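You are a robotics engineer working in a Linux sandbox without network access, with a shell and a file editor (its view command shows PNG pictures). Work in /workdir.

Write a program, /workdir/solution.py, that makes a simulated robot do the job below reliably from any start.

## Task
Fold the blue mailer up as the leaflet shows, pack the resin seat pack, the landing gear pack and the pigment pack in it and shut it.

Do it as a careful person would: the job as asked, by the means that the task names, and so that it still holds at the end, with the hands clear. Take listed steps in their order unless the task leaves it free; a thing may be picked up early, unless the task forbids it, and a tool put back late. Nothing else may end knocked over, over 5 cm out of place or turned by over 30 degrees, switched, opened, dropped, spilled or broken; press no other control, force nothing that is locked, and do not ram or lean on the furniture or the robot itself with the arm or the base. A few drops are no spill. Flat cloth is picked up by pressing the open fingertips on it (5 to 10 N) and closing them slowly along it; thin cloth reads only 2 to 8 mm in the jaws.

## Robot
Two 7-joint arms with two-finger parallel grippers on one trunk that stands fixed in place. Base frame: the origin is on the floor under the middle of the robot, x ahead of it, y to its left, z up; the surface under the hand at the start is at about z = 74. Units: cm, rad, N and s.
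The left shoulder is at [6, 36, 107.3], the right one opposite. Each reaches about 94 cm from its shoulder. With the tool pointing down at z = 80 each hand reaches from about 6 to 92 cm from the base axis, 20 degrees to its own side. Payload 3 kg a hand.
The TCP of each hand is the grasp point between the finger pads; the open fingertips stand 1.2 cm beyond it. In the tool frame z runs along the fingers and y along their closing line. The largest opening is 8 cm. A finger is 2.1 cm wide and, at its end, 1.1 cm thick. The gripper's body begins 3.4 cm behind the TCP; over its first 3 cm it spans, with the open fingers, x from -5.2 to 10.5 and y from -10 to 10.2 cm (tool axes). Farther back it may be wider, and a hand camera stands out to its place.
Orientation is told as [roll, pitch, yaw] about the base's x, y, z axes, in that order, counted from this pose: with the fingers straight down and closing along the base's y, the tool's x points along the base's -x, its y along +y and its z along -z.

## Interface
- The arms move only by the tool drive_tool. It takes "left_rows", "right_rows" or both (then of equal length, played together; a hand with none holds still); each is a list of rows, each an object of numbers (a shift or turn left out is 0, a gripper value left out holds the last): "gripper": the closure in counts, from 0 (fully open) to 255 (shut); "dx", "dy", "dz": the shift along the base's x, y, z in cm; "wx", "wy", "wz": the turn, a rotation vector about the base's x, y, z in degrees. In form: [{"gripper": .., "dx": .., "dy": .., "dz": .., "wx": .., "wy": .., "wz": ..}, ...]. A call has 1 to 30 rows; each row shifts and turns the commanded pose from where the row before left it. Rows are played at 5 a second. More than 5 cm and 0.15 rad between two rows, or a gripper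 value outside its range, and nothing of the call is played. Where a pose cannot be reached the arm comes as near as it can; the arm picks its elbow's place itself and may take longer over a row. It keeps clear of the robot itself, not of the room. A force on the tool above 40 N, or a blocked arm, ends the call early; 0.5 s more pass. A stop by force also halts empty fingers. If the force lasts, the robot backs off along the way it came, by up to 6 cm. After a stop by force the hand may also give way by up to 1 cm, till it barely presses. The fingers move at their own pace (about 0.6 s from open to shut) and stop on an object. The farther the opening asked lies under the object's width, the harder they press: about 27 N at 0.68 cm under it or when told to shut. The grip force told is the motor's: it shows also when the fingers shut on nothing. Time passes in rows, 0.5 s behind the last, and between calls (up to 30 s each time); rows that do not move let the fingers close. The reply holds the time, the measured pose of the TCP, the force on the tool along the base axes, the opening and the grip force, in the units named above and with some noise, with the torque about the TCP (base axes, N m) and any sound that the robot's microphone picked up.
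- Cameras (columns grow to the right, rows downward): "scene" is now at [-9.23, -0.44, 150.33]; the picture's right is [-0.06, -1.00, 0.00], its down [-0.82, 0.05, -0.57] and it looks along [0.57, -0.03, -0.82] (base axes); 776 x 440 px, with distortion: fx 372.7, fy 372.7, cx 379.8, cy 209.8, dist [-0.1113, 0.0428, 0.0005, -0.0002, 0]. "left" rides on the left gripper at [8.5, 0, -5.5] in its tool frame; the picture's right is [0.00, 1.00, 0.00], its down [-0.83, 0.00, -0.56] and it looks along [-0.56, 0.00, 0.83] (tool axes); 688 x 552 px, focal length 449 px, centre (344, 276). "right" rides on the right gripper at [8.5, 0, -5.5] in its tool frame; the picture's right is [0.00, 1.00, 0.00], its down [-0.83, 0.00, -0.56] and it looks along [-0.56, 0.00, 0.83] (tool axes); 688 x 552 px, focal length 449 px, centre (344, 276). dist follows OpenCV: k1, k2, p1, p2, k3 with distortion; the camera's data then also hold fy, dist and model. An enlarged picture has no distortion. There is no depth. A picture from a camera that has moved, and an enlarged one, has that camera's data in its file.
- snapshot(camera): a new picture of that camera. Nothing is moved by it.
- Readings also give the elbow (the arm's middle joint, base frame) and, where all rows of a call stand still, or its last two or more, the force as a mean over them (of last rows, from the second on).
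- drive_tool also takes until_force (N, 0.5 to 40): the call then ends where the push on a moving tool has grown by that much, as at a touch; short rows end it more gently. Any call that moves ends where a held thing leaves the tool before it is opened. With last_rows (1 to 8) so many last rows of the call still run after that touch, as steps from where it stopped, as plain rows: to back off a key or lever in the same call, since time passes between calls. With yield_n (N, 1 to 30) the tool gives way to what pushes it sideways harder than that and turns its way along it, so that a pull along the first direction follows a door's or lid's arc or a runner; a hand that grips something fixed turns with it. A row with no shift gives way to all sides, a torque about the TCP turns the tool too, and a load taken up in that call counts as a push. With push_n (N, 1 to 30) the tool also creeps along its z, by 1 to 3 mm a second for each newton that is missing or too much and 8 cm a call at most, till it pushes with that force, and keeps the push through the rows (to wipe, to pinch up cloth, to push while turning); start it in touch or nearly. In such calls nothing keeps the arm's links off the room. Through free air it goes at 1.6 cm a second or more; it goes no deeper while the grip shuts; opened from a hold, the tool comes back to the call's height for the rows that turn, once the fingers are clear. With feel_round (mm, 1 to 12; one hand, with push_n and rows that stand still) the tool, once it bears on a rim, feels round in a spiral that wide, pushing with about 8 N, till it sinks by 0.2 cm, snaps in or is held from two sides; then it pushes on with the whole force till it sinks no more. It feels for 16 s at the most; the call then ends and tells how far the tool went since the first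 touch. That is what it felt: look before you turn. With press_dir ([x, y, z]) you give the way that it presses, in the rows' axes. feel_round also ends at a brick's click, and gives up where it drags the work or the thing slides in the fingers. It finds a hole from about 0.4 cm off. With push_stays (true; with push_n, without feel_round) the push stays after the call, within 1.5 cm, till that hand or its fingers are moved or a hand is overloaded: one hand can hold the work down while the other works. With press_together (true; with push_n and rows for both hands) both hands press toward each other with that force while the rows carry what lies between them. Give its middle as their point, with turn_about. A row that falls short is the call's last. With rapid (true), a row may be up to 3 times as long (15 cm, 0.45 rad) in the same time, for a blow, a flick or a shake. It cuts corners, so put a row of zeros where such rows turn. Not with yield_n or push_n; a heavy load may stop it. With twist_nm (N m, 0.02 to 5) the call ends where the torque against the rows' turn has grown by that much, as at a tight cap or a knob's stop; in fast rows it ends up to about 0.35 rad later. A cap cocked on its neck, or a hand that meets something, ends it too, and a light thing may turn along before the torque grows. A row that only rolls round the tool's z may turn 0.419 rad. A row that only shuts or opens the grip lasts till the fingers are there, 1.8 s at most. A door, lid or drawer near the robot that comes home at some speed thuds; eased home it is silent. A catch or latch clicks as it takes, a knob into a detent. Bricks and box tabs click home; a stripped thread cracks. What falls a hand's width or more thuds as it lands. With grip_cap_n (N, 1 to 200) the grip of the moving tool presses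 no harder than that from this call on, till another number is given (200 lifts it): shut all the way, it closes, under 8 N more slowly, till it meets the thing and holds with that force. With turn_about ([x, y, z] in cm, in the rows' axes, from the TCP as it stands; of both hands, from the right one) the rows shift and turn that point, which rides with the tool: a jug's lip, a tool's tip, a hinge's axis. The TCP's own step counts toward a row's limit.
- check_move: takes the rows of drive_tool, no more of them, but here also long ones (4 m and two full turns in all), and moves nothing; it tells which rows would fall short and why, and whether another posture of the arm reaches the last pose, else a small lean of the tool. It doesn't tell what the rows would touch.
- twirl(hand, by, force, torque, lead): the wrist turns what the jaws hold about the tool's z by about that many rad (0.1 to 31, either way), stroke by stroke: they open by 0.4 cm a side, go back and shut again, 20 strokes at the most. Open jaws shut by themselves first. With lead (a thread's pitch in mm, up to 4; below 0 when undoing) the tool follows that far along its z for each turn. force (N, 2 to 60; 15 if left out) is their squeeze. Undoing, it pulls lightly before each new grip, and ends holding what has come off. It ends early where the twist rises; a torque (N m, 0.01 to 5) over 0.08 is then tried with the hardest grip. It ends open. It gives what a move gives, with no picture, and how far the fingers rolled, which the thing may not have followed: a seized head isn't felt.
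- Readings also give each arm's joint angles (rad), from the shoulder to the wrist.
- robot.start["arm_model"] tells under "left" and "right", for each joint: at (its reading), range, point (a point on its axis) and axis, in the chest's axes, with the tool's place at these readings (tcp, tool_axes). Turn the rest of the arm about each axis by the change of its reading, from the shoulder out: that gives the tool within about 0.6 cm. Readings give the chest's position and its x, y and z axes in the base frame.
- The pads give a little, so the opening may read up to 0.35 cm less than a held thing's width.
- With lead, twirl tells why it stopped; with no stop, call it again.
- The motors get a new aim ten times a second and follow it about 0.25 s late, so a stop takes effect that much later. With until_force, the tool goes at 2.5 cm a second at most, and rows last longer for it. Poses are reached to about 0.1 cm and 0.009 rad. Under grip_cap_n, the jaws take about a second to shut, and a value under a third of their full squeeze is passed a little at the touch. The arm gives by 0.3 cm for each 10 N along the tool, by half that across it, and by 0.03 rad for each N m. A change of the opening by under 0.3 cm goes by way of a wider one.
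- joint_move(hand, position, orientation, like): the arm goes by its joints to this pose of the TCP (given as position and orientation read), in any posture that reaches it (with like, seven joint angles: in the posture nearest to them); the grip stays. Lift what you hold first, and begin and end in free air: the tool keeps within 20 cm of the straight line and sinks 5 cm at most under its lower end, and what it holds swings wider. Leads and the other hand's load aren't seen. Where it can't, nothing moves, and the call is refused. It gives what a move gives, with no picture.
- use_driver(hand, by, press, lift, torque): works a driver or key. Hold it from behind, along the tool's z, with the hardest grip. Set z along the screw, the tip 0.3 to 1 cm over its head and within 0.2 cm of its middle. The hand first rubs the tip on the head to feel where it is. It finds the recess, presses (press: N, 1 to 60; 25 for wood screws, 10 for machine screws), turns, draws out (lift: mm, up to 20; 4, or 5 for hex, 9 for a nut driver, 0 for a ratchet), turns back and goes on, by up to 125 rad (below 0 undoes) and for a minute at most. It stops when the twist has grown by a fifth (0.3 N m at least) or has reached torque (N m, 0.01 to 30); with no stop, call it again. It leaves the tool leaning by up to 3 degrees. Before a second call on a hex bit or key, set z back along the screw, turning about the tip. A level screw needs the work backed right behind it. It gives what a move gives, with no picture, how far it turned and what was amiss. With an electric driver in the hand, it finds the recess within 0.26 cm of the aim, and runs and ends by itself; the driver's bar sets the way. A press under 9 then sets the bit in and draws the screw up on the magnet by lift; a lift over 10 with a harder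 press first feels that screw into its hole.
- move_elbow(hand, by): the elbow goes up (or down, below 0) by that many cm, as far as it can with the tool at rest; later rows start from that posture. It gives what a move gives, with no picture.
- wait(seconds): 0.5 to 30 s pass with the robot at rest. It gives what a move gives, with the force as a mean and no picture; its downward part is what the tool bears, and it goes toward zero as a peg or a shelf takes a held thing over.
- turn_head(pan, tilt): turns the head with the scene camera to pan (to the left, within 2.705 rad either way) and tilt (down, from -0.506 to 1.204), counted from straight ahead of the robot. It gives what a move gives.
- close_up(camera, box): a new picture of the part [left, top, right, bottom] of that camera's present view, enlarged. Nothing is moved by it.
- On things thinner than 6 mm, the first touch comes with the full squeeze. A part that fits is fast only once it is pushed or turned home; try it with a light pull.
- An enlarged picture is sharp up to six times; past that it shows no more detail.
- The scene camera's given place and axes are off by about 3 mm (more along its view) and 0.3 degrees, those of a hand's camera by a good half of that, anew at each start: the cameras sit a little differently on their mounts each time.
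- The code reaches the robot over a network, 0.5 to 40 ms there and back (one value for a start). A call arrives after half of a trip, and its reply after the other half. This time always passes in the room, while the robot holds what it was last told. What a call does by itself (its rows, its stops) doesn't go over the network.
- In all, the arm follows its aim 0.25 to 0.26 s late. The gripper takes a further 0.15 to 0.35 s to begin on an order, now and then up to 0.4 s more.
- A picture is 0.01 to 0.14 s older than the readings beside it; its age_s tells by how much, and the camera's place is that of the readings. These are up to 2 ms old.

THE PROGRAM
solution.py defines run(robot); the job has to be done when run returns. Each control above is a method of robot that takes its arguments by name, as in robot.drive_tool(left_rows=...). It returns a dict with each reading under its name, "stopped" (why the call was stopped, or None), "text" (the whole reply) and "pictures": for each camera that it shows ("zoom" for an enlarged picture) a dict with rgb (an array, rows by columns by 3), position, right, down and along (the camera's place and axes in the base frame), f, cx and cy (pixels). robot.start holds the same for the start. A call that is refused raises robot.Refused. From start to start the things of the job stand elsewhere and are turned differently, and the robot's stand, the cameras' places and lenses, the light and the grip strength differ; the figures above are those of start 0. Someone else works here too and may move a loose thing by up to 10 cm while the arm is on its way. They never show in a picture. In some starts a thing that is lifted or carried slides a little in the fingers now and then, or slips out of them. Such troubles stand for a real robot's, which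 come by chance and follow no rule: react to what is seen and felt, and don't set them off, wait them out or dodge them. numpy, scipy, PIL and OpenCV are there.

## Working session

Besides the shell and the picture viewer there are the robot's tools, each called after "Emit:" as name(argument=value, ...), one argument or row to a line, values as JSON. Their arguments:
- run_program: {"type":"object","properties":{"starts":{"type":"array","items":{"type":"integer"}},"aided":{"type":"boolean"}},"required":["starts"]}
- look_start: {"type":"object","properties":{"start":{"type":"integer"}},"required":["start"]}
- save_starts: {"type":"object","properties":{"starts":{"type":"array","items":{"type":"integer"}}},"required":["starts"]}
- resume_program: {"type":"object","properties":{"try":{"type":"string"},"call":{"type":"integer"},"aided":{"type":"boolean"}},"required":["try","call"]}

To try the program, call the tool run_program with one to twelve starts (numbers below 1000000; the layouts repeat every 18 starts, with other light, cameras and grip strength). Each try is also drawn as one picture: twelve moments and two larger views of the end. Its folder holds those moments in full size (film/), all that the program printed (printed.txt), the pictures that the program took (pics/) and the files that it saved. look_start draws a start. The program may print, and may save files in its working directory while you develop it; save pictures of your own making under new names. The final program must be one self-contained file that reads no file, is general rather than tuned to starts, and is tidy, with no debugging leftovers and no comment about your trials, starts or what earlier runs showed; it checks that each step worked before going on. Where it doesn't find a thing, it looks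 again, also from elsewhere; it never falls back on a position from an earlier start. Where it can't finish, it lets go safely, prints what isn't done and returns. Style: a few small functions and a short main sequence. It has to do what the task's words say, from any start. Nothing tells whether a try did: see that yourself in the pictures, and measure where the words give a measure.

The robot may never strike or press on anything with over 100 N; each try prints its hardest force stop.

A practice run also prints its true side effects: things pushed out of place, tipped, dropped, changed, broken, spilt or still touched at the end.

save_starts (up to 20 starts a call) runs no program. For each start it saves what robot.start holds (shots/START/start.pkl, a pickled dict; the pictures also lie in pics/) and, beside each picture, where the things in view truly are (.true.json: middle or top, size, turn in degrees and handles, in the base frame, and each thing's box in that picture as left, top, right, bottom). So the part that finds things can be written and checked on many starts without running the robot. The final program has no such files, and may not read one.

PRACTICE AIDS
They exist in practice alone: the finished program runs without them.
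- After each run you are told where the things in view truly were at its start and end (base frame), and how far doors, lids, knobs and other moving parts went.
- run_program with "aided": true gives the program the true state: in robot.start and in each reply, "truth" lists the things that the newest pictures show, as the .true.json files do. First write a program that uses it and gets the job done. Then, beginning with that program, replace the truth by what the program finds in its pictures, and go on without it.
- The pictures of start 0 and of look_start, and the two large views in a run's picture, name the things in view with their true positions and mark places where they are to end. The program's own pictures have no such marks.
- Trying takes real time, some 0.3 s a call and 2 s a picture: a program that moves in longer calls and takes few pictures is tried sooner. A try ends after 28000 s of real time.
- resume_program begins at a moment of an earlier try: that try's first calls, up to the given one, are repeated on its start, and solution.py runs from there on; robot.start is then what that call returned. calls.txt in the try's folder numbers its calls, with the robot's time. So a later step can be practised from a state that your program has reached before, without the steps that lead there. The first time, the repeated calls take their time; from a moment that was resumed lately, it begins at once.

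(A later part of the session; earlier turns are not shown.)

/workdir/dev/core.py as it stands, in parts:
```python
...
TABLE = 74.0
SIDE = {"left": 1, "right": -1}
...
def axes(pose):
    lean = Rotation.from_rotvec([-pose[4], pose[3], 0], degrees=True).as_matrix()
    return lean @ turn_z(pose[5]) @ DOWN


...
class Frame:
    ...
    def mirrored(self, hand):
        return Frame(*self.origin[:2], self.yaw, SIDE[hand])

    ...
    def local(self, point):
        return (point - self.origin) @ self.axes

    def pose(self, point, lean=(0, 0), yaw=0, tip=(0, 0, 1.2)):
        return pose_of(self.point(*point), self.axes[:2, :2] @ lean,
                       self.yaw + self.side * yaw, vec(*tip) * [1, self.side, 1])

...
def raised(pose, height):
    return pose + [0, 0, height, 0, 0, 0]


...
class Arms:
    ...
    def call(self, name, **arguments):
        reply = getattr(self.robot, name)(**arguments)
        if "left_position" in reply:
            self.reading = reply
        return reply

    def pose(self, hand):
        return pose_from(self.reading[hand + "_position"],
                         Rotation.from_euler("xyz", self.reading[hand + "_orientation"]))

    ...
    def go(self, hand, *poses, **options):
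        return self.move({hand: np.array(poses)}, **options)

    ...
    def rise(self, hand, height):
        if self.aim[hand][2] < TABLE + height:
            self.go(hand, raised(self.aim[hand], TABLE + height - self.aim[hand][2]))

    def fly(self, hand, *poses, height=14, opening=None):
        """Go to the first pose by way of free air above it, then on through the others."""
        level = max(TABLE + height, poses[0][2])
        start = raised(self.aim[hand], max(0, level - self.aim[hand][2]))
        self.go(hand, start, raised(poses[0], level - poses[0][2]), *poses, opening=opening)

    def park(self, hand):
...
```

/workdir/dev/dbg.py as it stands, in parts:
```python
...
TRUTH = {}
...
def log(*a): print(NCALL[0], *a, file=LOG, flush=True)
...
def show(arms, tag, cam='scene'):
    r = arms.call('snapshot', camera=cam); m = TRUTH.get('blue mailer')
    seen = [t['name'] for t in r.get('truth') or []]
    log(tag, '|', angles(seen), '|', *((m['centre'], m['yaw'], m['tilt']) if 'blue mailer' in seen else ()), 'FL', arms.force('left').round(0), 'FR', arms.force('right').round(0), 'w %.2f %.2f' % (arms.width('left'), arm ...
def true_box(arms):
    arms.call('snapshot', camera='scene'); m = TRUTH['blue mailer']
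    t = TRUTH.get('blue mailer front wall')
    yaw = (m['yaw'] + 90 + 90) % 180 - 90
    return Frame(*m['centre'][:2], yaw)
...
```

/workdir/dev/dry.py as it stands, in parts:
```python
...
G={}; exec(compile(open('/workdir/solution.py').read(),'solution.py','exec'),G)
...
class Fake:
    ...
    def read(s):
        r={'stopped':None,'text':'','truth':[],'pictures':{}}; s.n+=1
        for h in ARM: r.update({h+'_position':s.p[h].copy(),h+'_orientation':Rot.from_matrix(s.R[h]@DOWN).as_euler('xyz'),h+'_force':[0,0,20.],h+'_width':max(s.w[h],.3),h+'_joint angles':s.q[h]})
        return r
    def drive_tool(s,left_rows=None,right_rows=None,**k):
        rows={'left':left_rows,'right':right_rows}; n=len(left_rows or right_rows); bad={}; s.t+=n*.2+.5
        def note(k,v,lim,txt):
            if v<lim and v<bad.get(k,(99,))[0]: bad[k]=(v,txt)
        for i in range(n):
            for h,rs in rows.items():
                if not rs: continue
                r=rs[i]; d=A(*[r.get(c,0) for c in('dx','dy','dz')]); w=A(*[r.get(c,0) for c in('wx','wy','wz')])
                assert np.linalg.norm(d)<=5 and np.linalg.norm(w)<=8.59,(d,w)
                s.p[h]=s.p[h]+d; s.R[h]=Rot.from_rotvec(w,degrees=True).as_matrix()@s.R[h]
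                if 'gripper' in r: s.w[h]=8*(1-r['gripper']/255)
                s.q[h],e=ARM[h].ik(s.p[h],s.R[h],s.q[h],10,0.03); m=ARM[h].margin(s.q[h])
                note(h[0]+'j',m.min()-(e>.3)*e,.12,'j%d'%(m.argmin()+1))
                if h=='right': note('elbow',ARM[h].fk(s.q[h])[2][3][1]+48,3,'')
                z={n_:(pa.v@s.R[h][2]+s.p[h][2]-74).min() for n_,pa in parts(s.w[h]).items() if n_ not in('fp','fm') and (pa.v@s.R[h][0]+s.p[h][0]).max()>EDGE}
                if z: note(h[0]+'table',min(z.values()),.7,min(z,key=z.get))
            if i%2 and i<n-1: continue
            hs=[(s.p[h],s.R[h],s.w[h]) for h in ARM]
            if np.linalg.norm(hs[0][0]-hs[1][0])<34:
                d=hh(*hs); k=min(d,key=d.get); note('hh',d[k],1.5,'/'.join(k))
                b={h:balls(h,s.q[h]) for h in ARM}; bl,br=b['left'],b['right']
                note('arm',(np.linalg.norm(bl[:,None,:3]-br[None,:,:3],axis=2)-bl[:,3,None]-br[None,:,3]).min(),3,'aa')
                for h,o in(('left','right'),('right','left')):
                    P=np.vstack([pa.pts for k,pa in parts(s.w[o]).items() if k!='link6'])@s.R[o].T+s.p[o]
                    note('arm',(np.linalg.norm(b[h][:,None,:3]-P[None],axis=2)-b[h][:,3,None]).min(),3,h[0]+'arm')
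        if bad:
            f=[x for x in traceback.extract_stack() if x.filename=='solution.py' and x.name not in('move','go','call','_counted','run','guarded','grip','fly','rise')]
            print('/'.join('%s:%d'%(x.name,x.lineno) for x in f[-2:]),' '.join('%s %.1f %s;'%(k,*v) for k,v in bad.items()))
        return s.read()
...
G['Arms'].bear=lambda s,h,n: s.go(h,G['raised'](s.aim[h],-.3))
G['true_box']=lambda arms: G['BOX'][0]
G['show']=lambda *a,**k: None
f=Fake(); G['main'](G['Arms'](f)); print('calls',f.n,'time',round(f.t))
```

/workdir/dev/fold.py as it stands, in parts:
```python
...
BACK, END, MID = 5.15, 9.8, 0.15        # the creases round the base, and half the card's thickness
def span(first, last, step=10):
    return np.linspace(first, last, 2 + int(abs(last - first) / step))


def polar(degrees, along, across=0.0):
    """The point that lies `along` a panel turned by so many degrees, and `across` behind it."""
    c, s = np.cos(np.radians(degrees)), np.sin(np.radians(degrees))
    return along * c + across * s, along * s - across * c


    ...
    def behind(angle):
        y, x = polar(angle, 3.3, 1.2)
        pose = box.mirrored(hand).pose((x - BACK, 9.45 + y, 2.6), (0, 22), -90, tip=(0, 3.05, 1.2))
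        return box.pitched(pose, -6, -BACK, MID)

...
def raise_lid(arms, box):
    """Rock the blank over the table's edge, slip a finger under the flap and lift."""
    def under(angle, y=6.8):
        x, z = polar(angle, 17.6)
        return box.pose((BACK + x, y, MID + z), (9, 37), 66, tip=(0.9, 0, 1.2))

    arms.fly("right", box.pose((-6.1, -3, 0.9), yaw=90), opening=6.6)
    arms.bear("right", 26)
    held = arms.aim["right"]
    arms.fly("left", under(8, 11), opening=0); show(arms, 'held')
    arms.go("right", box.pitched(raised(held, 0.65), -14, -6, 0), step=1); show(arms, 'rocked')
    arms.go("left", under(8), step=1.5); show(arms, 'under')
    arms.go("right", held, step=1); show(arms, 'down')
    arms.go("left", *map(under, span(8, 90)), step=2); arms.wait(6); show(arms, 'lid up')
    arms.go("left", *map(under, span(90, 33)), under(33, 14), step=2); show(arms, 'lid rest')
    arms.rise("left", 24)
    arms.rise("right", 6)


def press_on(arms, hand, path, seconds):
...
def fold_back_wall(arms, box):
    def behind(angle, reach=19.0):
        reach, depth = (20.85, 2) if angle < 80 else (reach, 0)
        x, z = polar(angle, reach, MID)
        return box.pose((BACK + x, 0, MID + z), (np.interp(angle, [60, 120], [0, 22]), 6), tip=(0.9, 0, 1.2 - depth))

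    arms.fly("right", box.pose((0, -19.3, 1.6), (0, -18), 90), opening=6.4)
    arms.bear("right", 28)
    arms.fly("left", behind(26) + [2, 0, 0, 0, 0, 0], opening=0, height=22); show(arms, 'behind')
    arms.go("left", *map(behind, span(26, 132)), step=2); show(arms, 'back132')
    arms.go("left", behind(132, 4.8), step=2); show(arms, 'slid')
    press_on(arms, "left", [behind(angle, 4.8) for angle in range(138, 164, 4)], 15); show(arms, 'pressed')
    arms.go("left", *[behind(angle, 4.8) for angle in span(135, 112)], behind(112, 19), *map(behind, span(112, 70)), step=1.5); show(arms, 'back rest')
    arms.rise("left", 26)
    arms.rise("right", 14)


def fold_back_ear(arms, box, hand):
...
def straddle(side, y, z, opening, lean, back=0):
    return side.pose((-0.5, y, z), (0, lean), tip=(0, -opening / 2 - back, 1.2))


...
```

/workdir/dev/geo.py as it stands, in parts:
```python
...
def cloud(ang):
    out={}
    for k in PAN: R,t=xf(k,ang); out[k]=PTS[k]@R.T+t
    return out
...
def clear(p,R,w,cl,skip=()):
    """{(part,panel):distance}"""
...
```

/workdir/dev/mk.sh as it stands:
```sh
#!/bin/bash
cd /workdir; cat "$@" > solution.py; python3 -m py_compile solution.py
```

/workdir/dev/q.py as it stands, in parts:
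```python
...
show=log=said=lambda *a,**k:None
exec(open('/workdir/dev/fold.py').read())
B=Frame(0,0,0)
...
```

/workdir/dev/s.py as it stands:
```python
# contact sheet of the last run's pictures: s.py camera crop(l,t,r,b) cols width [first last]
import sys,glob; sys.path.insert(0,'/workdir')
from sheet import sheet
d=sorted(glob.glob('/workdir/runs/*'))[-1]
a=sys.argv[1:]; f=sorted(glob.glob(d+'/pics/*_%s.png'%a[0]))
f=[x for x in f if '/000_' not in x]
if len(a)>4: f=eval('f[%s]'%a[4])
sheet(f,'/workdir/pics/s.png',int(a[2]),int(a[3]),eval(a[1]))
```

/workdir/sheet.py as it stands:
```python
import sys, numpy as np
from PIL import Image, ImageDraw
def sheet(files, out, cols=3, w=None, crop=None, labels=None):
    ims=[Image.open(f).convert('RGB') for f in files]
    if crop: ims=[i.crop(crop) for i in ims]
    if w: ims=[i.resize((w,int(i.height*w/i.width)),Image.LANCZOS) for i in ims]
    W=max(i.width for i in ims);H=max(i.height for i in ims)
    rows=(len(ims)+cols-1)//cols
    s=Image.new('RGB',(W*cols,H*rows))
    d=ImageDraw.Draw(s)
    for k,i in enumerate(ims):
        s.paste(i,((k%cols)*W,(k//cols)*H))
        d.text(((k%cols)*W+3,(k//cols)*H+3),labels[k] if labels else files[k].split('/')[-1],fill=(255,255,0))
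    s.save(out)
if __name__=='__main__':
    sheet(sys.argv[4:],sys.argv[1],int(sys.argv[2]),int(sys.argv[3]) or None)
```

```bash
cd /workdir; d=$(ls -d runs/*|tail -1); echo $d; cat $d/log.txt | tail -n +4 | cut -c1-330
```

```text
runs/055_start13
24 held | F=-3 | [45.1, 16.8, 74.2] -90.0 0 FL [ 0. -0. -0.] FR [-5. -8. 26.] w 0.01 6.54
26 rocked | F=-7 | [45.0, 16.8, 75.1] -90.0 10 FL [ 1. -0. -0.] FR [-1.  1.  5.] w 0.01 6.60
28 under | F=-7 Lw=-2 | [45.0, 16.7, 75.1] -91.0 10 FL [1. 0. 0.] FR [-1.  1.  4.] w 0.01 6.60
30 down | B=9 F=-2 lid=7 | [45.1, 16.7, 74.2] -91.0 0 FL [ 0.  1. -1.] FR [-6. -8. 26.] w 0.01 6.56
33 lid up | B=88 F=-3 lid=9 | [45.2, 16.7, 74.2] -91.0 0 FL [ 0.  1. -0.] FR [-4. -6. 24.] w 0.01 6.56
35 lid rest | B=46 F=-3 | [45.2, 16.7, 74.2] -91.0 0 FL [-0.  1. -0.] FR [-6. -6. 25.] w 0.01 6.56
46 held | B=46 | [45.1, 16.7, 74.1] -91.0 0 FL [-5.  2. 29.] FR [-3. -2. -3.] w 0.01 8.01
49 1 [-6.3  2.5  8.3]
50 2 [-5.8  1.7 11.5]
52 front over | B=45 F=146 Lfe=-26 Rfe=-26 | [45.5, 16.6, 74.1] -89.0 0 FL [ 1. -2. 27.] FR [-5.  4. 10.] w 0.01 8.01
54 front back | B=45 F=87 Lfe=-11 Rfe=-11 | [45.5, 16.6, 74.1] -89.0 0 FL [ 0. -1. 28.] FR [0. 0. 1.] w 0.01 8.01
54 [0.929, 0.483, 0.009, 2.162, -1.709, 0.372, 0.998]
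68 carried | B=43 F=84 Lfe=-11 Rfe=-11 | [47.3, 26.9, 74.1] -90.0 0 FL [ 1.  0. -0.] FR [1. 0. 0.] w 0.01 4.94
81 behind | B=43 F=84 Rfe=-11 | [47.3, 26.8, 74.2] -90.0 0 FL [-0.  0.  0.] FR [-6. -4. 29.] w 0.01 6.38
83 back132 | B=127 F=84 Rfe=-11 lid=7 | [47.3, 26.9, 74.2] -90.0 0 FL [ 0. -0. -0.] FR [-5. -5. 30.] w 0.01 6.38
85 slid | B=131 F=84 Rfe=-11 | [47.3, 26.9, 74.2] -90.0 0 FL [ 2. -1.  3.] FR [-5. -4. 29.] w 0.01 6.38
86 1 [2.2 0.1 2.7]
87 2 [3.8 0.6 3.2]
88 3 [1.8 2.  7. ]
89 4 [3.2 3.1 9.4]
90 5 [ 3.3 -0.1 13.5]
92 pressed | B=148 F=84 Lbe=-28 Rbe=-28 Rfe=-11 | [47.3, 26.9, 74.1] -89.0 0 FL [ 2. -1. 10.] FR [-4. -4. 28.] w 0.01 6.38
94 back rest | B=88 F=84 Rbe=-13 Rfe=-11 | [47.3, 26.9, 74.2] -89.0 0 FL [-0. -1.  1.] FR [-6. -4. 29.] w 0.01 6.38
106 ear150 | F=83 Lfe=-133 Rfe=14 Ro=2 lid=135 tuck flap=-70 | [47.3, 27.0, 74.4] -90.0 2 FL [ 6. 30. -2.] FR [ -5. -27.  12.] w 5.13 0.28
110 ear pinched | F=83 Lfe=-140 Rfe=14 Ro=2 lid=134 tuck flap=-79 | [47.8, 26.5, 74.4] -90.0 2 FL [-4. 33.  0.] FR [  1. -33.  12.] w 1.90 0.28
120 ear150 | F=80 Lbe=-8 Lfe=-140 Rfe=2 lid=130 tuck flap=-53 | [50.2, 27.2, 74.1] -72.0 0 FL [2. 1. 7.] FR [0. 0. 0.] w 1.55 4.98
124 ear pinched | F=80 Lbe=-8 Lfe=-140 Rfe=2 lid=130 tuck flap=-53 | [50.2, 27.2, 74.2] -72.0 0 FL [1. 2. 8.] FR [-0.  0.  0.] w 1.55 0.01
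135 ears | F=78 Lfe=-82 Lo=-2 Rfe=2 lid=103 tuck flap=-32 | [57.6, 29.5, 74.4] -82.0 1 FL [-0. -0.  0.] FR [-0.  0.  0.] w 5.01 0.01 L j4 0.17
140 be60 | B=79 F=80 Lbe=-10 Lfe=-77 Rfe=2 lid=84 tuck flap=-35 | [56.2, 28.4, 74.3] -71.0 1 FL [ 0.  0. -1.] FR [-2. -0.  0.] w 6.97 0.01
142 be105 | B=90 F=83 Lbe=-16 Lfe=-72 Lw=-2 Rfe=2 lid=78 tuck flap=-35 | [57.3, 26.6, 74.2] -66.0 0 FL [-1. -1. -0.] FR [-0. -0. -0.] w 0.24 0.01
145 be122 | B=90 F=83 Lbe=-16 Lfe=-68 Lw=-2 Rfe=2 lid=78 tuck flap=-35 | [57.7, 25.7, 74.2] -66.0 0 FL [-0. -1.  0.] FR [-0.  0. -0.] w 0.23 0.01
147 be out | B=86 F=83 Lbe=-16 Lfe=-77 Rfe=2 lid=78 tuck flap=-35 | [57.4, 34.8, 74.9] -66.0 4 FL [-0. -1. -1.] FR [ 0. -0. -0.] w 0.23 0.01
149 FAILED a move was stopped: stopped in row 2 (right hand): the force on the tool passed its limit at 40 N (the readings are from after the stop); the commanded pose is now the measured one
149 ["right joints allow a turn about the tool's z of: [3.665, -3.84]", 'stops so far: 1, the hardest at 40 N', 'stopped in row 2 (right hand): the force on the tool passed its limit at 40 N (the readings are from after the stop); the commanded pose is now the measured one'] [0.056, 0.798, -0.691, 2.03, 1.206, 1.365, 0.278] [0.8
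```

```bash
cd /workdir; python3 - <<'E'
s=open('dev/core.py').read()
s=s.replace('''        level = max(TABLE + height, poses[0][2])
        start = raised(self.aim[hand], max(0, level - self.aim[hand][2]))
        self.go(hand, start, raised(poses[0], level - poses[0][2]), *poses, opening=opening)
''','''        level = max(TABLE + height, poses[0][2], self.aim[hand][2])
        self.go(hand, *(raised(pose, level - pose[2]) for pose in (self.aim[hand], poses[0])), *poses, opening=opening)
''')
open('dev/core.py','w').write(s)
s=open('dev/dry.py').read()
s=s.replace("""            if i%2 and i<n-1: continue
""","""                if transit:
                    b=G['BOX'][0]; d=clear((s.p[h]-b.origin)@b.axes,b.axes.T@s.R[h],s.w[h],CL[0],(('all','table'),('f','base'),('f','innerR'),('f','innerL')))
                    k=min(d,key=d.get); note(h[0]+'card',d[k],.6,'/'.join(k)+' row %d/%d'%(i,n))
            if i%2 and i<n-1: continue
""")
s=s.replace("""        def note(k""","""        transit=any(x.name in('fly','rise','park') for x in traceback.extract_stack())
        def note(k""")
s=s.replace("G['show']=lambda *a,**k: None","""ANG={}; CL=[cloud(ANG)]
exec(open('/workdir/dev/states.py').read())
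def show(arms,tag,*a):
    if STATES.get(tag): ANG.update(STATES[tag].pop(0)); CL[0]=cloud(ANG)
G['show']=show""")
s=s.replace("G['true_box']=lambda arms: G['BOX'][0]","G['true_box']=lambda arms: G['BOX'][0]")
open('dev/dry.py','w').write(s)
open('dev/states.py','w').write('''# card state after each show() tag, for dry.py
STATES={'lid rest':[dict(back=46)],'front back':[dict(front=85,fearL=-11,fearR=-11)],'back rest':[dict(back=88,bearL=-13,bearR=-13)],
'ear pinched':[dict(fearL=104),dict(fearR=104)],'be out':[dict(bearL=62),dict(bearR=62)],
'shut':[dict(outerL=90,topL=90,innerL=90,fearL=90,bearL=90,front=90,back=90),dict(outerR=90,topR=90,innerR=90,fearR=90,bearR=90)]}
''')
s=open('dev/fold.py').read()
s=s.replace('''    arms.rise("left", 26)
    arms.rise("right", 14)
''','''    arms.rise("left", 26)
    arms.rise("right", 9)
    arms.go("right", arms.aim["right"] + [-7, 0, 0, 0, 0, 0])
''')
open('dev/fold.py','w').write(s)
E
dev/mk.sh dev/core.py dev/dbg.py dev/fold.py dev/m9.py; python3 dev/dry.py | grep -v "front_wall.*rtable" | tail -30
```

```text
main:418/fold_front_wall:278 lcard 0.6 block/back row 19/20;
main:418/fold_front_wall:282 hh 0.9 body/fm; arm 2.9 larm;
main:420 rcard 0.0 body/front row 23/24;
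main:424/fold_back_wall:347 lcard -0.7 cam/flap row 17/18;
main:426 rcard 0.0 body/front row 10/11;
main:427/fold_front_ear:294 lj -1.1 j4; lcard 0.6 fp/fearL row 22/23;
main:427/fold_front_ear:295 lj 0.1 j4;
main:429/fold_front_ear:294 rcard 0.6 fm/fearR row 6/7;
main:434/roll_side:402 arm 1.3 aa;
main:434/roll_side:402 arm 1.3 aa;
main:434/roll_side:402 arm 1.6 aa;
main:434/roll_side:403 arm 1.9 aa;
main:434/roll_side:404 arm 1.9 aa;
main:434/roll_side:404 lcard 0.3 block/lid row 0/5; arm 2.8 aa;
calls 96 time 175
```

```bash
cd /workdir; python3 - <<'E'
s=open('dev/fold.py').read()
s=s.replace('''    arms.rise("left", 26)
    arms.rise("right", 9)
''','''    arms.rise("left", 24)
    arms.go("left", box.pose((9, 26, 23)), box.pose((-2, 24, 10), (0, 22), -60))
    arms.rise("right", 9)
''')
s=s.replace("behind(26) + [2","behind(35) + [2").replace("span(26, 132)","span(35, 132)").replace("side.pose((-0.5, y, z)","side.pose((-0.9, y, z)")
open('dev/fold.py','w').write(s)
E
dev/mk.sh dev/core.py dev/dbg.py dev/fold.py dev/m9.py; python3 dev/dry.py | grep -v "front_wall.*rtable" | grep -v roll_side| tail -30
```

```text
main:419/fold_front_wall:278 lcard 0.6 block/back row 19/20;
main:419/fold_front_wall:282 hh 0.9 body/fm; arm 2.9 larm;
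main:421 rcard 0.0 body/front row 23/24;
main:427 rcard 0.0 body/front row 10/11;
main:428/fold_front_ear:294 lj 0.1 j4; lcard 0.6 fp/fearL row 10/11;
main:430/fold_front_ear:294 rcard 0.6 fm/fearR row 6/7;
calls 97 time 176
```

Emit:
run_program(
  starts=[13],
  aided=true,
)

```text
start 13: the program ran to its end; ended at 293 s after 174 calls; force stops 0; side effects: mailer front is still touched; mailer right front ear is still touched; mailer left inner is still touched; picture: runs/056_start13/film.png
truly, at the start (base frame, cm): blue mailer middle [53.3, 16.5, 74.1], turned -83.0 degrees; resin seat pack middle [51.8, -32.4, 75.2], turned 169.0 degrees; blue mailer inside top [53.7, 16.5, 74.3], turned -83.0 degrees; landing gear pack middle [52.7, -25.3, 75.2], turned 172.0 degrees; pigment pack middle [53.7, -18.2, 75.2], turned 175.0 degrees; spares tray middle [52.7, -25.3, 74.4], turned 172.0 degrees; blue mailer left outer wall middle [51.7, 29.1, 74.1], turned to -0.0 degrees (shut 90.0, open 0.0); blue mailer front wall middle [45.4, 15.4, 74.1], turned to 0.0 degrees (shut 90.0, open 0.0); blue mailer left front ear middle [44.0, 27.1, 74.1], turned to -0.0 degrees (shut 90.0, open 0.0); blue mailer left wall top middle [51.3, 32.3, 74.1], turned to -0.0 degrees (shut 90.0, open 0.0); blue mailer left back ear middle [59.7, 29.1, 74.1], turned to 0.0 degrees (shut 90.0, open 0.0); blue mailer back wall middle [61.3, 17.5, 74.1], turned to -0.0 degrees (shut 90.0, open 0.0); blue mailer left inner wall middle [50.9, 35.5, 74.1], turned to -0.0 degrees (shut 90.0, open 0.0); blue mailer right inner wall middle [55.8, -2.5, 74.1], turned to -0.0 degrees (shut 90.0, open 0.0); blue mailer right front ear middle [47.0, 3.8, 74.1], turned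 to -0.0 degrees (shut 90.0, open 0.0); blue mailer right outer wall middle [55.0, 3.8, 74.1], turned to -0.0 degrees (shut 90.0, open 0.0)
truly, at the end (base frame, cm): blue mailer middle [47.0, 27.6, 74.1], turned -88.0 degrees; resin seat pack middle [51.8, -32.4, 75.2], turned 169.0 degrees; blue mailer inside top [47.4, 27.7, 74.3], turned -88.0 degrees; landing gear pack middle [52.7, -25.3, 75.2], turned 172.0 degrees; pigment pack middle [53.7, -18.2, 75.2], turned 175.0 degrees; blue mailer right front ear middle [42.3, 20.3, 76.9], turned to 172.0 degrees (shut 90.0, open 0.0); blue mailer left inner wall middle [46.7, 35.9, 77.8], turned to 103.4 degrees (shut 90.0, open 0.0); blue mailer left outer wall middle [46.7, 37.5, 77.1], turned to 88.8 degrees (shut 90.0, open 0.0); blue mailer left front ear middle [43.8, 37.0, 76.9], turned to 92.3 degrees (shut 90.0, open 0.0); blue mailer left wall top middle [46.7, 37.3, 80.2], turned to 54.4 degrees (shut 90.0, open 0.0); blue mailer left back ear middle [51.1, 37.3, 77.6], turned to 88.8 degrees (shut 90.0, open 0.0); blue mailer front wall middle [41.8, 27.5, 77.0], turned to 89.8 degrees (shut 90.0, open 0.0); blue mailer right outer wall middle [47.3, 14.9, 74.2], turned to 0.7 degrees (shut 90.0, open 0.0); blue mailer right wall top middle [47.4, 11.7, 74.2], turned to 1.0 degrees (shut 90.0, open 0.0); blue mailer back wall middle [53.4, 27.8, 76.8], turned to 63.6 degrees (shut 90.0, open 0.0); blue mailer right back ear middle [54.1, 16.1, 76.4], turned to -11.2 degrees (shut 90.0, open 0.0)
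truly, parts that move: blue mailer left outer wall turns from 90 (shut) to 0 (open) degrees: -0 at the start, -4.4 to 90.9 on the way, 88.8 at the end; blue mailer front wall turns from 90 (shut) to 0 (open) degrees: 0 at the start, -7 to 145.2 on the way, 89.8 at the end; blue mailer left front ear turns from 90 (shut) to 0 (open) degrees: -0 at the start, -24.7 to 172 on the way, 92.3 at the end; blue mailer left wall top turns from 90 (shut) to 0 (open) degrees: -0 at the start, -0 to 65.6 on the way, 54.4 at the end; blue mailer left back ear turns from 90 (shut) to 0 (open) degrees: 0 at the start, -27.8 to 94.8 on the way, 88.8 at the end; blue mailer back wall turns from 90 (shut) to 0 (open) degrees: -0 at the start, -0.3 to 148.1 on the way, 63.6 at the end; blue mailer left inner wall turns from 90 (shut) to 0 (open) degrees: -0 at the start, -0 to 103.4 on the way, 103.4 at the end; blue mailer right inner wall turns from 90 (shut) to 0 (open) degrees: -0 at the start, -0 to 0.7 on the way, 0.7 at the end
```

```bash
cd /workdir; d=$(ls -d runs/*|tail -1); echo $d; cat $d/log.txt | sed -n '/pressed/,$p' | cut -c1-330
```

```text
runs/056_start13
94 pressed | B=148 F=84 Lbe=-28 Rbe=-28 Rfe=-11 | [47.3, 27.0, 74.1] -90.0 0 FL [ 3.  1. 10.] FR [-4. -2. 27.] w 0.01 6.41
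96 back rest | B=88 F=84 Rbe=-13 Rfe=-11 | [47.2, 27.0, 74.2] -90.0 0 FL [-0. -0. -0.] FR [-5. -0. 27.] w 0.01 6.41
110 ear150 | B=87 F=83 Lbe=-13 Lfe=157 Rbe=-13 Rfe=-11 | [47.5, 27.3, 74.2] -90.0 0 FL [1. 1. 0.] FR [-2. -1. 16.] w 4.99 0.28
114 ear pinched | B=86 F=84 Lbe=-13 Lfe=172 Rbe=-13 Rfe=-11 | [47.3, 27.4, 74.2] -89.0 0 FL [4. 1. 0.] FR [-3. -0. 15.] w 0.76 0.28
122 ear150 | B=86 F=85 Lbe=-13 Lfe=172 Rbe=-13 Rfe=141 | [47.1, 27.3, 74.2] -91.0 0 FL [ 1. -1. 18.] FR [ 0. -0. -0.] w 0.75 5.03
126 ear pinched | B=86 F=85 Lbe=-13 Lfe=172 Rbe=-13 Rfe=172 | [47.1, 27.4, 74.2] -91.0 0 FL [ 1. -1. 17.] FR [ 0.  0. -0.] w 0.75 0.65
133 ears | B=86 F=85 Lfe=104 Rbe=-13 Rfe=172 | [46.9, 27.6, 74.2] -89.0 0 FL [-1.  0.  0.] FR [-3. -2. 15.] w 4.99 0.65 L j4 0.18
138 be60 | F=85 Lbe=53 Lfe=104 Rbe=-13 Rfe=172 | [46.9, 27.6, 74.2] -88.0 0 FL [ 1.  3. -1.] FR [-2. -1. 14.] w 7.00 0.65
140 be105 | F=86 Lbe=72 Lfe=104 Lw=8 Rbe=-13 Rfe=172 Ro=2 | [47.9, 26.9, 74.4] -95.0 1 FL [-0.  7.  0.] FR [ 2. -6. 14.] w 0.01 0.74
143 be122 | F=88 Lbe=79 Lfe=104 Lo=-4 Lw=12 Rbe=-13 Rfe=172 Ro=3 | [48.1, 26.6, 74.6] -97.0 3 FL [ 2. 10.  1.] FR [ 1. -9. 16.] w 0.01 0.83
145 be out | F=85 Lbe=43 Lfe=104 Rbe=-13 Rfe=172 | [47.1, 27.4, 74.2] -90.0 0 FL [1. 0. 0.] FR [-1. -3. 14.] w 0.01 0.62
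148 lifted | B=72 F=71 Rbe=-13 Rfe=172 Ro=2 | [46.9, 27.3, 76.7] -89.0 8 FL [-1.  1.  0.] FR [ 1.  1. -1.] w 0.01 0.60 R j6 0.24
151 down | F=72 Lbe=43 Lfe=104 Li=6 Lo=11 Lt=7 Rbe=-13 Rfe=172 | [47.1, 27.6, 74.2] -89.0 0 FL [ 0. -1. -0.] FR [-2. -2.  9.] w 0.01 0.60
153 side60 | F=73 Lbe=68 Lfe=104 Li=8 Lo=54 Lt=9 Rbe=-12 Rfe=172 | [47.1, 27.6, 74.2] -89.0 0 FL [0. 1. 0.] FR [-0. -0.  8.] w 0.01 0.60
155 side87 | F=73 Lbe=85 Lfe=104 Li=8 Lo=82 Lt=8 Rfe=172 | [47.1, 27.6, 74.2] -89.0 0 FL [ 1.  1. -1.] FR [-2. -1. 11.] w 0.01 0.60
157 turned | F=73 Lbe=86 Lfe=104 Li=6 Lo=84 Lt=7 Rfe=172 | [47.1, 27.6, 74.2] -89.0 0 FL [0. 0. 2.] FR [-0. -0. 10.] w 0.01 0.60
159 upright | F=90 Lbe=86 Lfe=104 Li=6 Lo=84 Lt=7 Rbe=-11 Rfe=172 | [47.1, 27.6, 74.2] -89.0 0 FL [0. 1. 1.] FR [ 2.  0. 12.] w 0.01 0.60
161 opened | F=90 Lbe=87 Lfe=104 Li=6 Lo=86 Lt=6 Rbe=-11 Rfe=172 | [47.0, 27.6, 74.1] -88.0 0 FL [-0.  1.  0.] FR [ 1. -1. 14.] w 4.49 0.60
163 over110 | F=90 Lbe=91 Lfe=104 Li=11 Lo=91 Lt=13 Rbe=-11 Rfe=172 | [47.0, 27.6, 74.2] -88.0 0 FL [ 0.  2. -2.] FR [ 1. -2. 12.] w 4.47 0.60
165 over135 | F=90 Lbe=92 Lfe=104 Li=14 Lo=91 Lt=33 Rbe=-11 Rfe=172 | [47.0, 27.6, 74.2] -88.0 0 FL [ 0.  2. -0.] FR [ 1. -1. 13.] w 4.43 0.60
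167 over160 | F=90 Lbe=93 Lfe=104 Li=26 Lo=91 Lt=47 Rbe=-11 Rfe=172 | [47.0, 27.6, 74.1] -88.0 0 FL [-1.  2.  2.] FR [ 2.  0. 11.] w 4.50 0.60
169 roll6.2 | B=63 F=90 Lbe=95 Lfe=104 Li=32 Lo=91 Lt=60 Rfe=172 | [47.0, 27.6, 74.1] -88.0 0 FL [-1.  1.  3.] FR [ 2. -0. 11.] w 4.47 0.60
171 roll4.5 | B=63 F=90 Lbe=87 Lfe=103 Li=59 Lo=86 Lt=66 Rfe=172 | [47.0, 27.6, 74.1] -88.0 0 FL [-0. -3.  1.] FR [ 2. -0. 10.] w 4.08 0.60
173 roll2.8 | B=64 F=90 Lbe=92 Lfe=97 Li=84 Lo=90 Lt=61 Rfe=172 | [47.0, 27.6, 74.1] -88.0 0 FL [-0.  0.  4.] FR [ 2.  1. 11.] w 3.25 0.60
174 FAILED a move was stopped: stopped in row 4 (left hand): the held thing left the tool; the commanded pose is now the measured one
174 ["left joints allow a turn about the tool's z of: [4.538, -2.967]", 'stopped in row 4 (left hand): the held thing left the tool; the commanded pose is now the measured one'] [0.415, 0.332, -0.302, 2.66, 0.599, 0.19, -0.44] [0.785, 0.749, 0.232, 1.937, 0.377, 0.152, -0.998] [45.92 36.42 77.53 -0.19  0.63  1.32] [ 42.17  19.86
```

```bash
cd /workdir; python3 - <<'E'
s=open('dev/dbg.py').read()
s=s.replace("""    seen = [t['name'] for t in r.get('truth') or []]
""","""    seen = [t['name'] for t in r.get('truth') or []]
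    if 'blue mailer back wall' not in seen:
        for c in ('right', 'left'):
            seen += [t['name'] for t in arms.call('snapshot', camera=c).get('truth') or []]
            if 'blue mailer back wall' in seen: break
""")
open('dev/dbg.py','w').write(s)
E
cat > dev/t.py <<'E'
def main(arms):
    box = true_box(arms); hand = 'left'
    arms.aim['right'] = arms.pose('right'); 
    def behind(angle):
        y, x = polar(angle, 3.4, 1.1)
        opening = np.interp(angle, [60, 105], [7, 0])
        return box.mirrored(hand).pose((BACK - x, 9.45 + y, 1.5), (0, 44), 90, tip=(0, -opening / 2, 1.2))
    def tell(tag):
        show(arms, tag); arms.call('snapshot', camera='left'); log({k[12:]: box.local(t['centre']).round(1) for k, t in TRUTH.items() if k[12:] in ('tuck flap', 'right back ear')})
    arms.fly(hand, behind(-15) + [0, 5 * SIDE[hand], 0.5, 0, 0, 0], opening=7, height=8); tell('out')
    for a in (-15, 15, 40, 60, 75, 90, 105):
        arms.go(hand, behind(a), step=1, opening=float(np.interp(a, [60, 105], [7, 0]))); tell(a)
E
dev/mk.sh dev/core.py dev/dbg.py dev/fold.py dev/t.py
```

```text
(no output)
```

Emit:
resume_program(
  try="056_start13",
  call=133,
  aided=true,
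)

```text
start 13: the program ran to its end; ended at 260 s after 28 calls; force stops 0; side effects: mailer front is still touched; mailer right front ear is still touched; mailer left dust is still touched; mailer left back ear is still touched; picture: runs/057_start13/film.png
truly, at the start (base frame, cm): blue mailer middle [53.3, 16.5, 74.1], turned -83.0 degrees; resin seat pack middle [51.8, -32.4, 75.2], turned 169.0 degrees; blue mailer inside top [53.7, 16.5, 74.3], turned -83.0 degrees; landing gear pack middle [52.7, -25.3, 75.2], turned 172.0 degrees; pigment pack middle [53.7, -18.2, 75.2], turned 175.0 degrees; spares tray middle [52.7, -25.3, 74.4], turned 172.0 degrees; blue mailer left outer wall middle [51.7, 29.1, 74.1], turned to -0.0 degrees (shut 90.0, open 0.0); blue mailer front wall middle [45.4, 15.4, 74.1], turned to 0.0 degrees (shut 90.0, open 0.0); blue mailer left front ear middle [44.0, 27.1, 74.1], turned to -0.0 degrees (shut 90.0, open 0.0); blue mailer left wall top middle [51.3, 32.3, 74.1], turned to -0.0 degrees (shut 90.0, open 0.0); blue mailer left back ear middle [59.7, 29.1, 74.1], turned to 0.0 degrees (shut 90.0, open 0.0); blue mailer back wall middle [61.3, 17.5, 74.1], turned to -0.0 degrees (shut 90.0, open 0.0); blue mailer left inner wall middle [50.9, 35.5, 74.1], turned to -0.0 degrees (shut 90.0, open 0.0); blue mailer right inner wall middle [55.8, -2.5, 74.1], turned to -0.0 degrees (shut 90.0, open 0.0); blue mailer right front ear middle [47.0, 3.8, 74.1], turned to -0.0 degrees (shut 90.0, open 0.0); blue mailer right outer wall middle [55.0, 3.8, 74.1], turned to -0.0 degrees (shut 90.0, open 0.0)
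truly, at the end (base frame, cm): blue mailer middle [47.9, 27.2, 74.3], turned -94.0 degrees; resin seat pack middle [51.8, -32.4, 75.2], turned 169.0 degrees; blue mailer inside top [48.3, 27.1, 74.5], turned -94.0 degrees; landing gear pack middle [52.7, -25.3, 75.2], turned 172.0 degrees; pigment pack middle [53.7, -18.2, 75.2], turned 175.0 degrees; blue mailer right front ear middle [42.3, 20.2, 77.0], turned to 172.0 degrees (shut 90.0, open 0.0); blue mailer left outer wall middle [48.8, 39.9, 74.6], turned to 0.1 degrees (shut 90.0, open 0.0); blue mailer left back ear middle [51.7, 36.6, 77.4], turned to 83.5 degrees (shut 90.0, open 0.0); blue mailer left front ear middle [45.3, 36.3, 77.4], turned to 103.5 degrees (shut 90.0, open 0.0); blue mailer front wall middle [42.5, 27.5, 77.2], turned to 85.3 degrees (shut 90.0, open 0.0); blue mailer right outer wall middle [47.0, 14.4, 74.2], turned to 1.2 degrees (shut 90.0, open 0.0); blue mailer left lid wing middle [54.3, 37.3, 85.3], turned to 4.7 degrees (shut 90.0, open 0.0); blue mailer back wall middle [53.2, 26.7, 77.2], turned to 85.9 degrees (shut 90.0, open 0.0); blue mailer lid middle [53.7, 26.5, 85.1], turned to 0.8 degrees (shut 90.0, open 0.0); blue mailer tuck flap middle [54.0, 26.4, 92.6], turned to 1.1 degrees (shut 90.0, open 0.0)
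truly, parts that move: blue mailer left outer wall turns from 90 (shut) to 0 (open) degrees: -0 at the start, -0.1 to 0.5 on the way, 0.1 at the end; blue mailer front wall turns from 90 (shut) to 0 (open) degrees: 0 at the start, -7.5 to 145.5 on the way, 85.3 at the end; blue mailer left front ear turns from 90 (shut) to 0 (open) degrees: -0 at the start, -25.6 to 172 on the way, 103.5 at the end; blue mailer left wall top turns from 90 (shut) to 0 (open) degrees: -0 at the start, -0 to -0 on the way, 0 at the end; blue mailer left back ear turns from 90 (shut) to 0 (open) degrees: 0 at the start, -27.8 to 83.5 on the way, 83.5 at the end; blue mailer back wall turns from 90 (shut) to 0 (open) degrees: -0 at the start, -0.2 to 148.1 on the way, 85.9 at the end; blue mailer left inner wall turns from 90 (shut) to 0 (open) degrees: -0 at the start, -0 to -0 on the way, 0 at the end; blue mailer right inner wall turns from 90 (shut) to 0 (open) degrees: -0 at the start, -0 to 0.6 on the way, 0.3 at the end
```

```bash
cd /workdir; d=$(ls -d runs/*|tail -1); echo $d; cat $d/log.txt | cut -c1-200; python3 dev/s.py scene "(200,90,400,270)" 4 340
```

```text
runs/057_start13
6 out | B=86 F=85 Lbe=-13 Lfe=104 Rbe=-13 Rfe=172 | [47.0, 27.8, 74.2] -89.0 0 FL [0. 1. 0.] FR [-2.  0. 14.] w 6.99 0.59
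7 {'right back ear': array([  5.9, -11.6,   2.9])}
9 -15 | B=86 F=85 Lbe=-13 Lfe=104 Rfe=172 | [47.0, 27.8, 74.2] -89.0 0 FL [-0.  1. -0.] FR [-2. -0. 13.] w 6.99 0.59
10 {'right back ear': array([  5.9, -11.6,   2.9])}
12 15 | B=86 F=85 Lfe=104 Rfe=172 | [47.0, 27.8, 74.2] -89.0 0 FL [-0.  0.  1.] FR [-2. -2. 15.] w 6.99 0.59
13 {'right back ear': array([  5.9, -11.6,   2.9])}
15 40 | B=88 F=85 Lbe=24 Lfe=104 Rfe=172 | [47.0, 27.8, 74.2] -89.0 0 FL [2. 3. 0.] FR [-1. -0. 12.] w 7.04 0.59
16 {'right back ear': array([  5.9, -11.6,   2.9])}
18 60 | B=88 F=86 Lbe=47 Lfe=104 Rfe=172 | [46.9, 27.8, 74.3] -89.0 1 FL [ 2.  1. -1.] FR [-1. -2. 14.] w 7.04 0.59
19 {'right back ear': array([  5.9, -11.6,   2.9])}
21 75 | B=88 F=85 Lbe=65 Lfe=104 Rfe=172 | [47.2, 27.6, 74.2] -90.0 1 FL [ 0.  4. -0.] FR [-1. -2. 14.] w 4.62 0.58
22 {'right back ear': array([  5.9, -11.6,   2.9])}
24 90 | B=88 F=85 Lbe=76 Lfe=104 Lw=3 Rfe=172 | [47.5, 27.4, 74.2] -92.0 0 FL [ 0.  7. -0.] FR [-2. -4. 14.] w 2.35 0.63
25 {'right back ear': array([  5.9, -11.6,   2.9])}
27 105 | B=86 F=85 Lbe=84 Lfe=104 Lw=5 Rfe=172 | [47.9, 27.2, 74.3] -94.0 1 FL [-0.  7. -0.] FR [ 1. -4. 14.] w 0.00 0.69
28 {'right back ear': array([  5.9, -11.6,   2.9])}
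```

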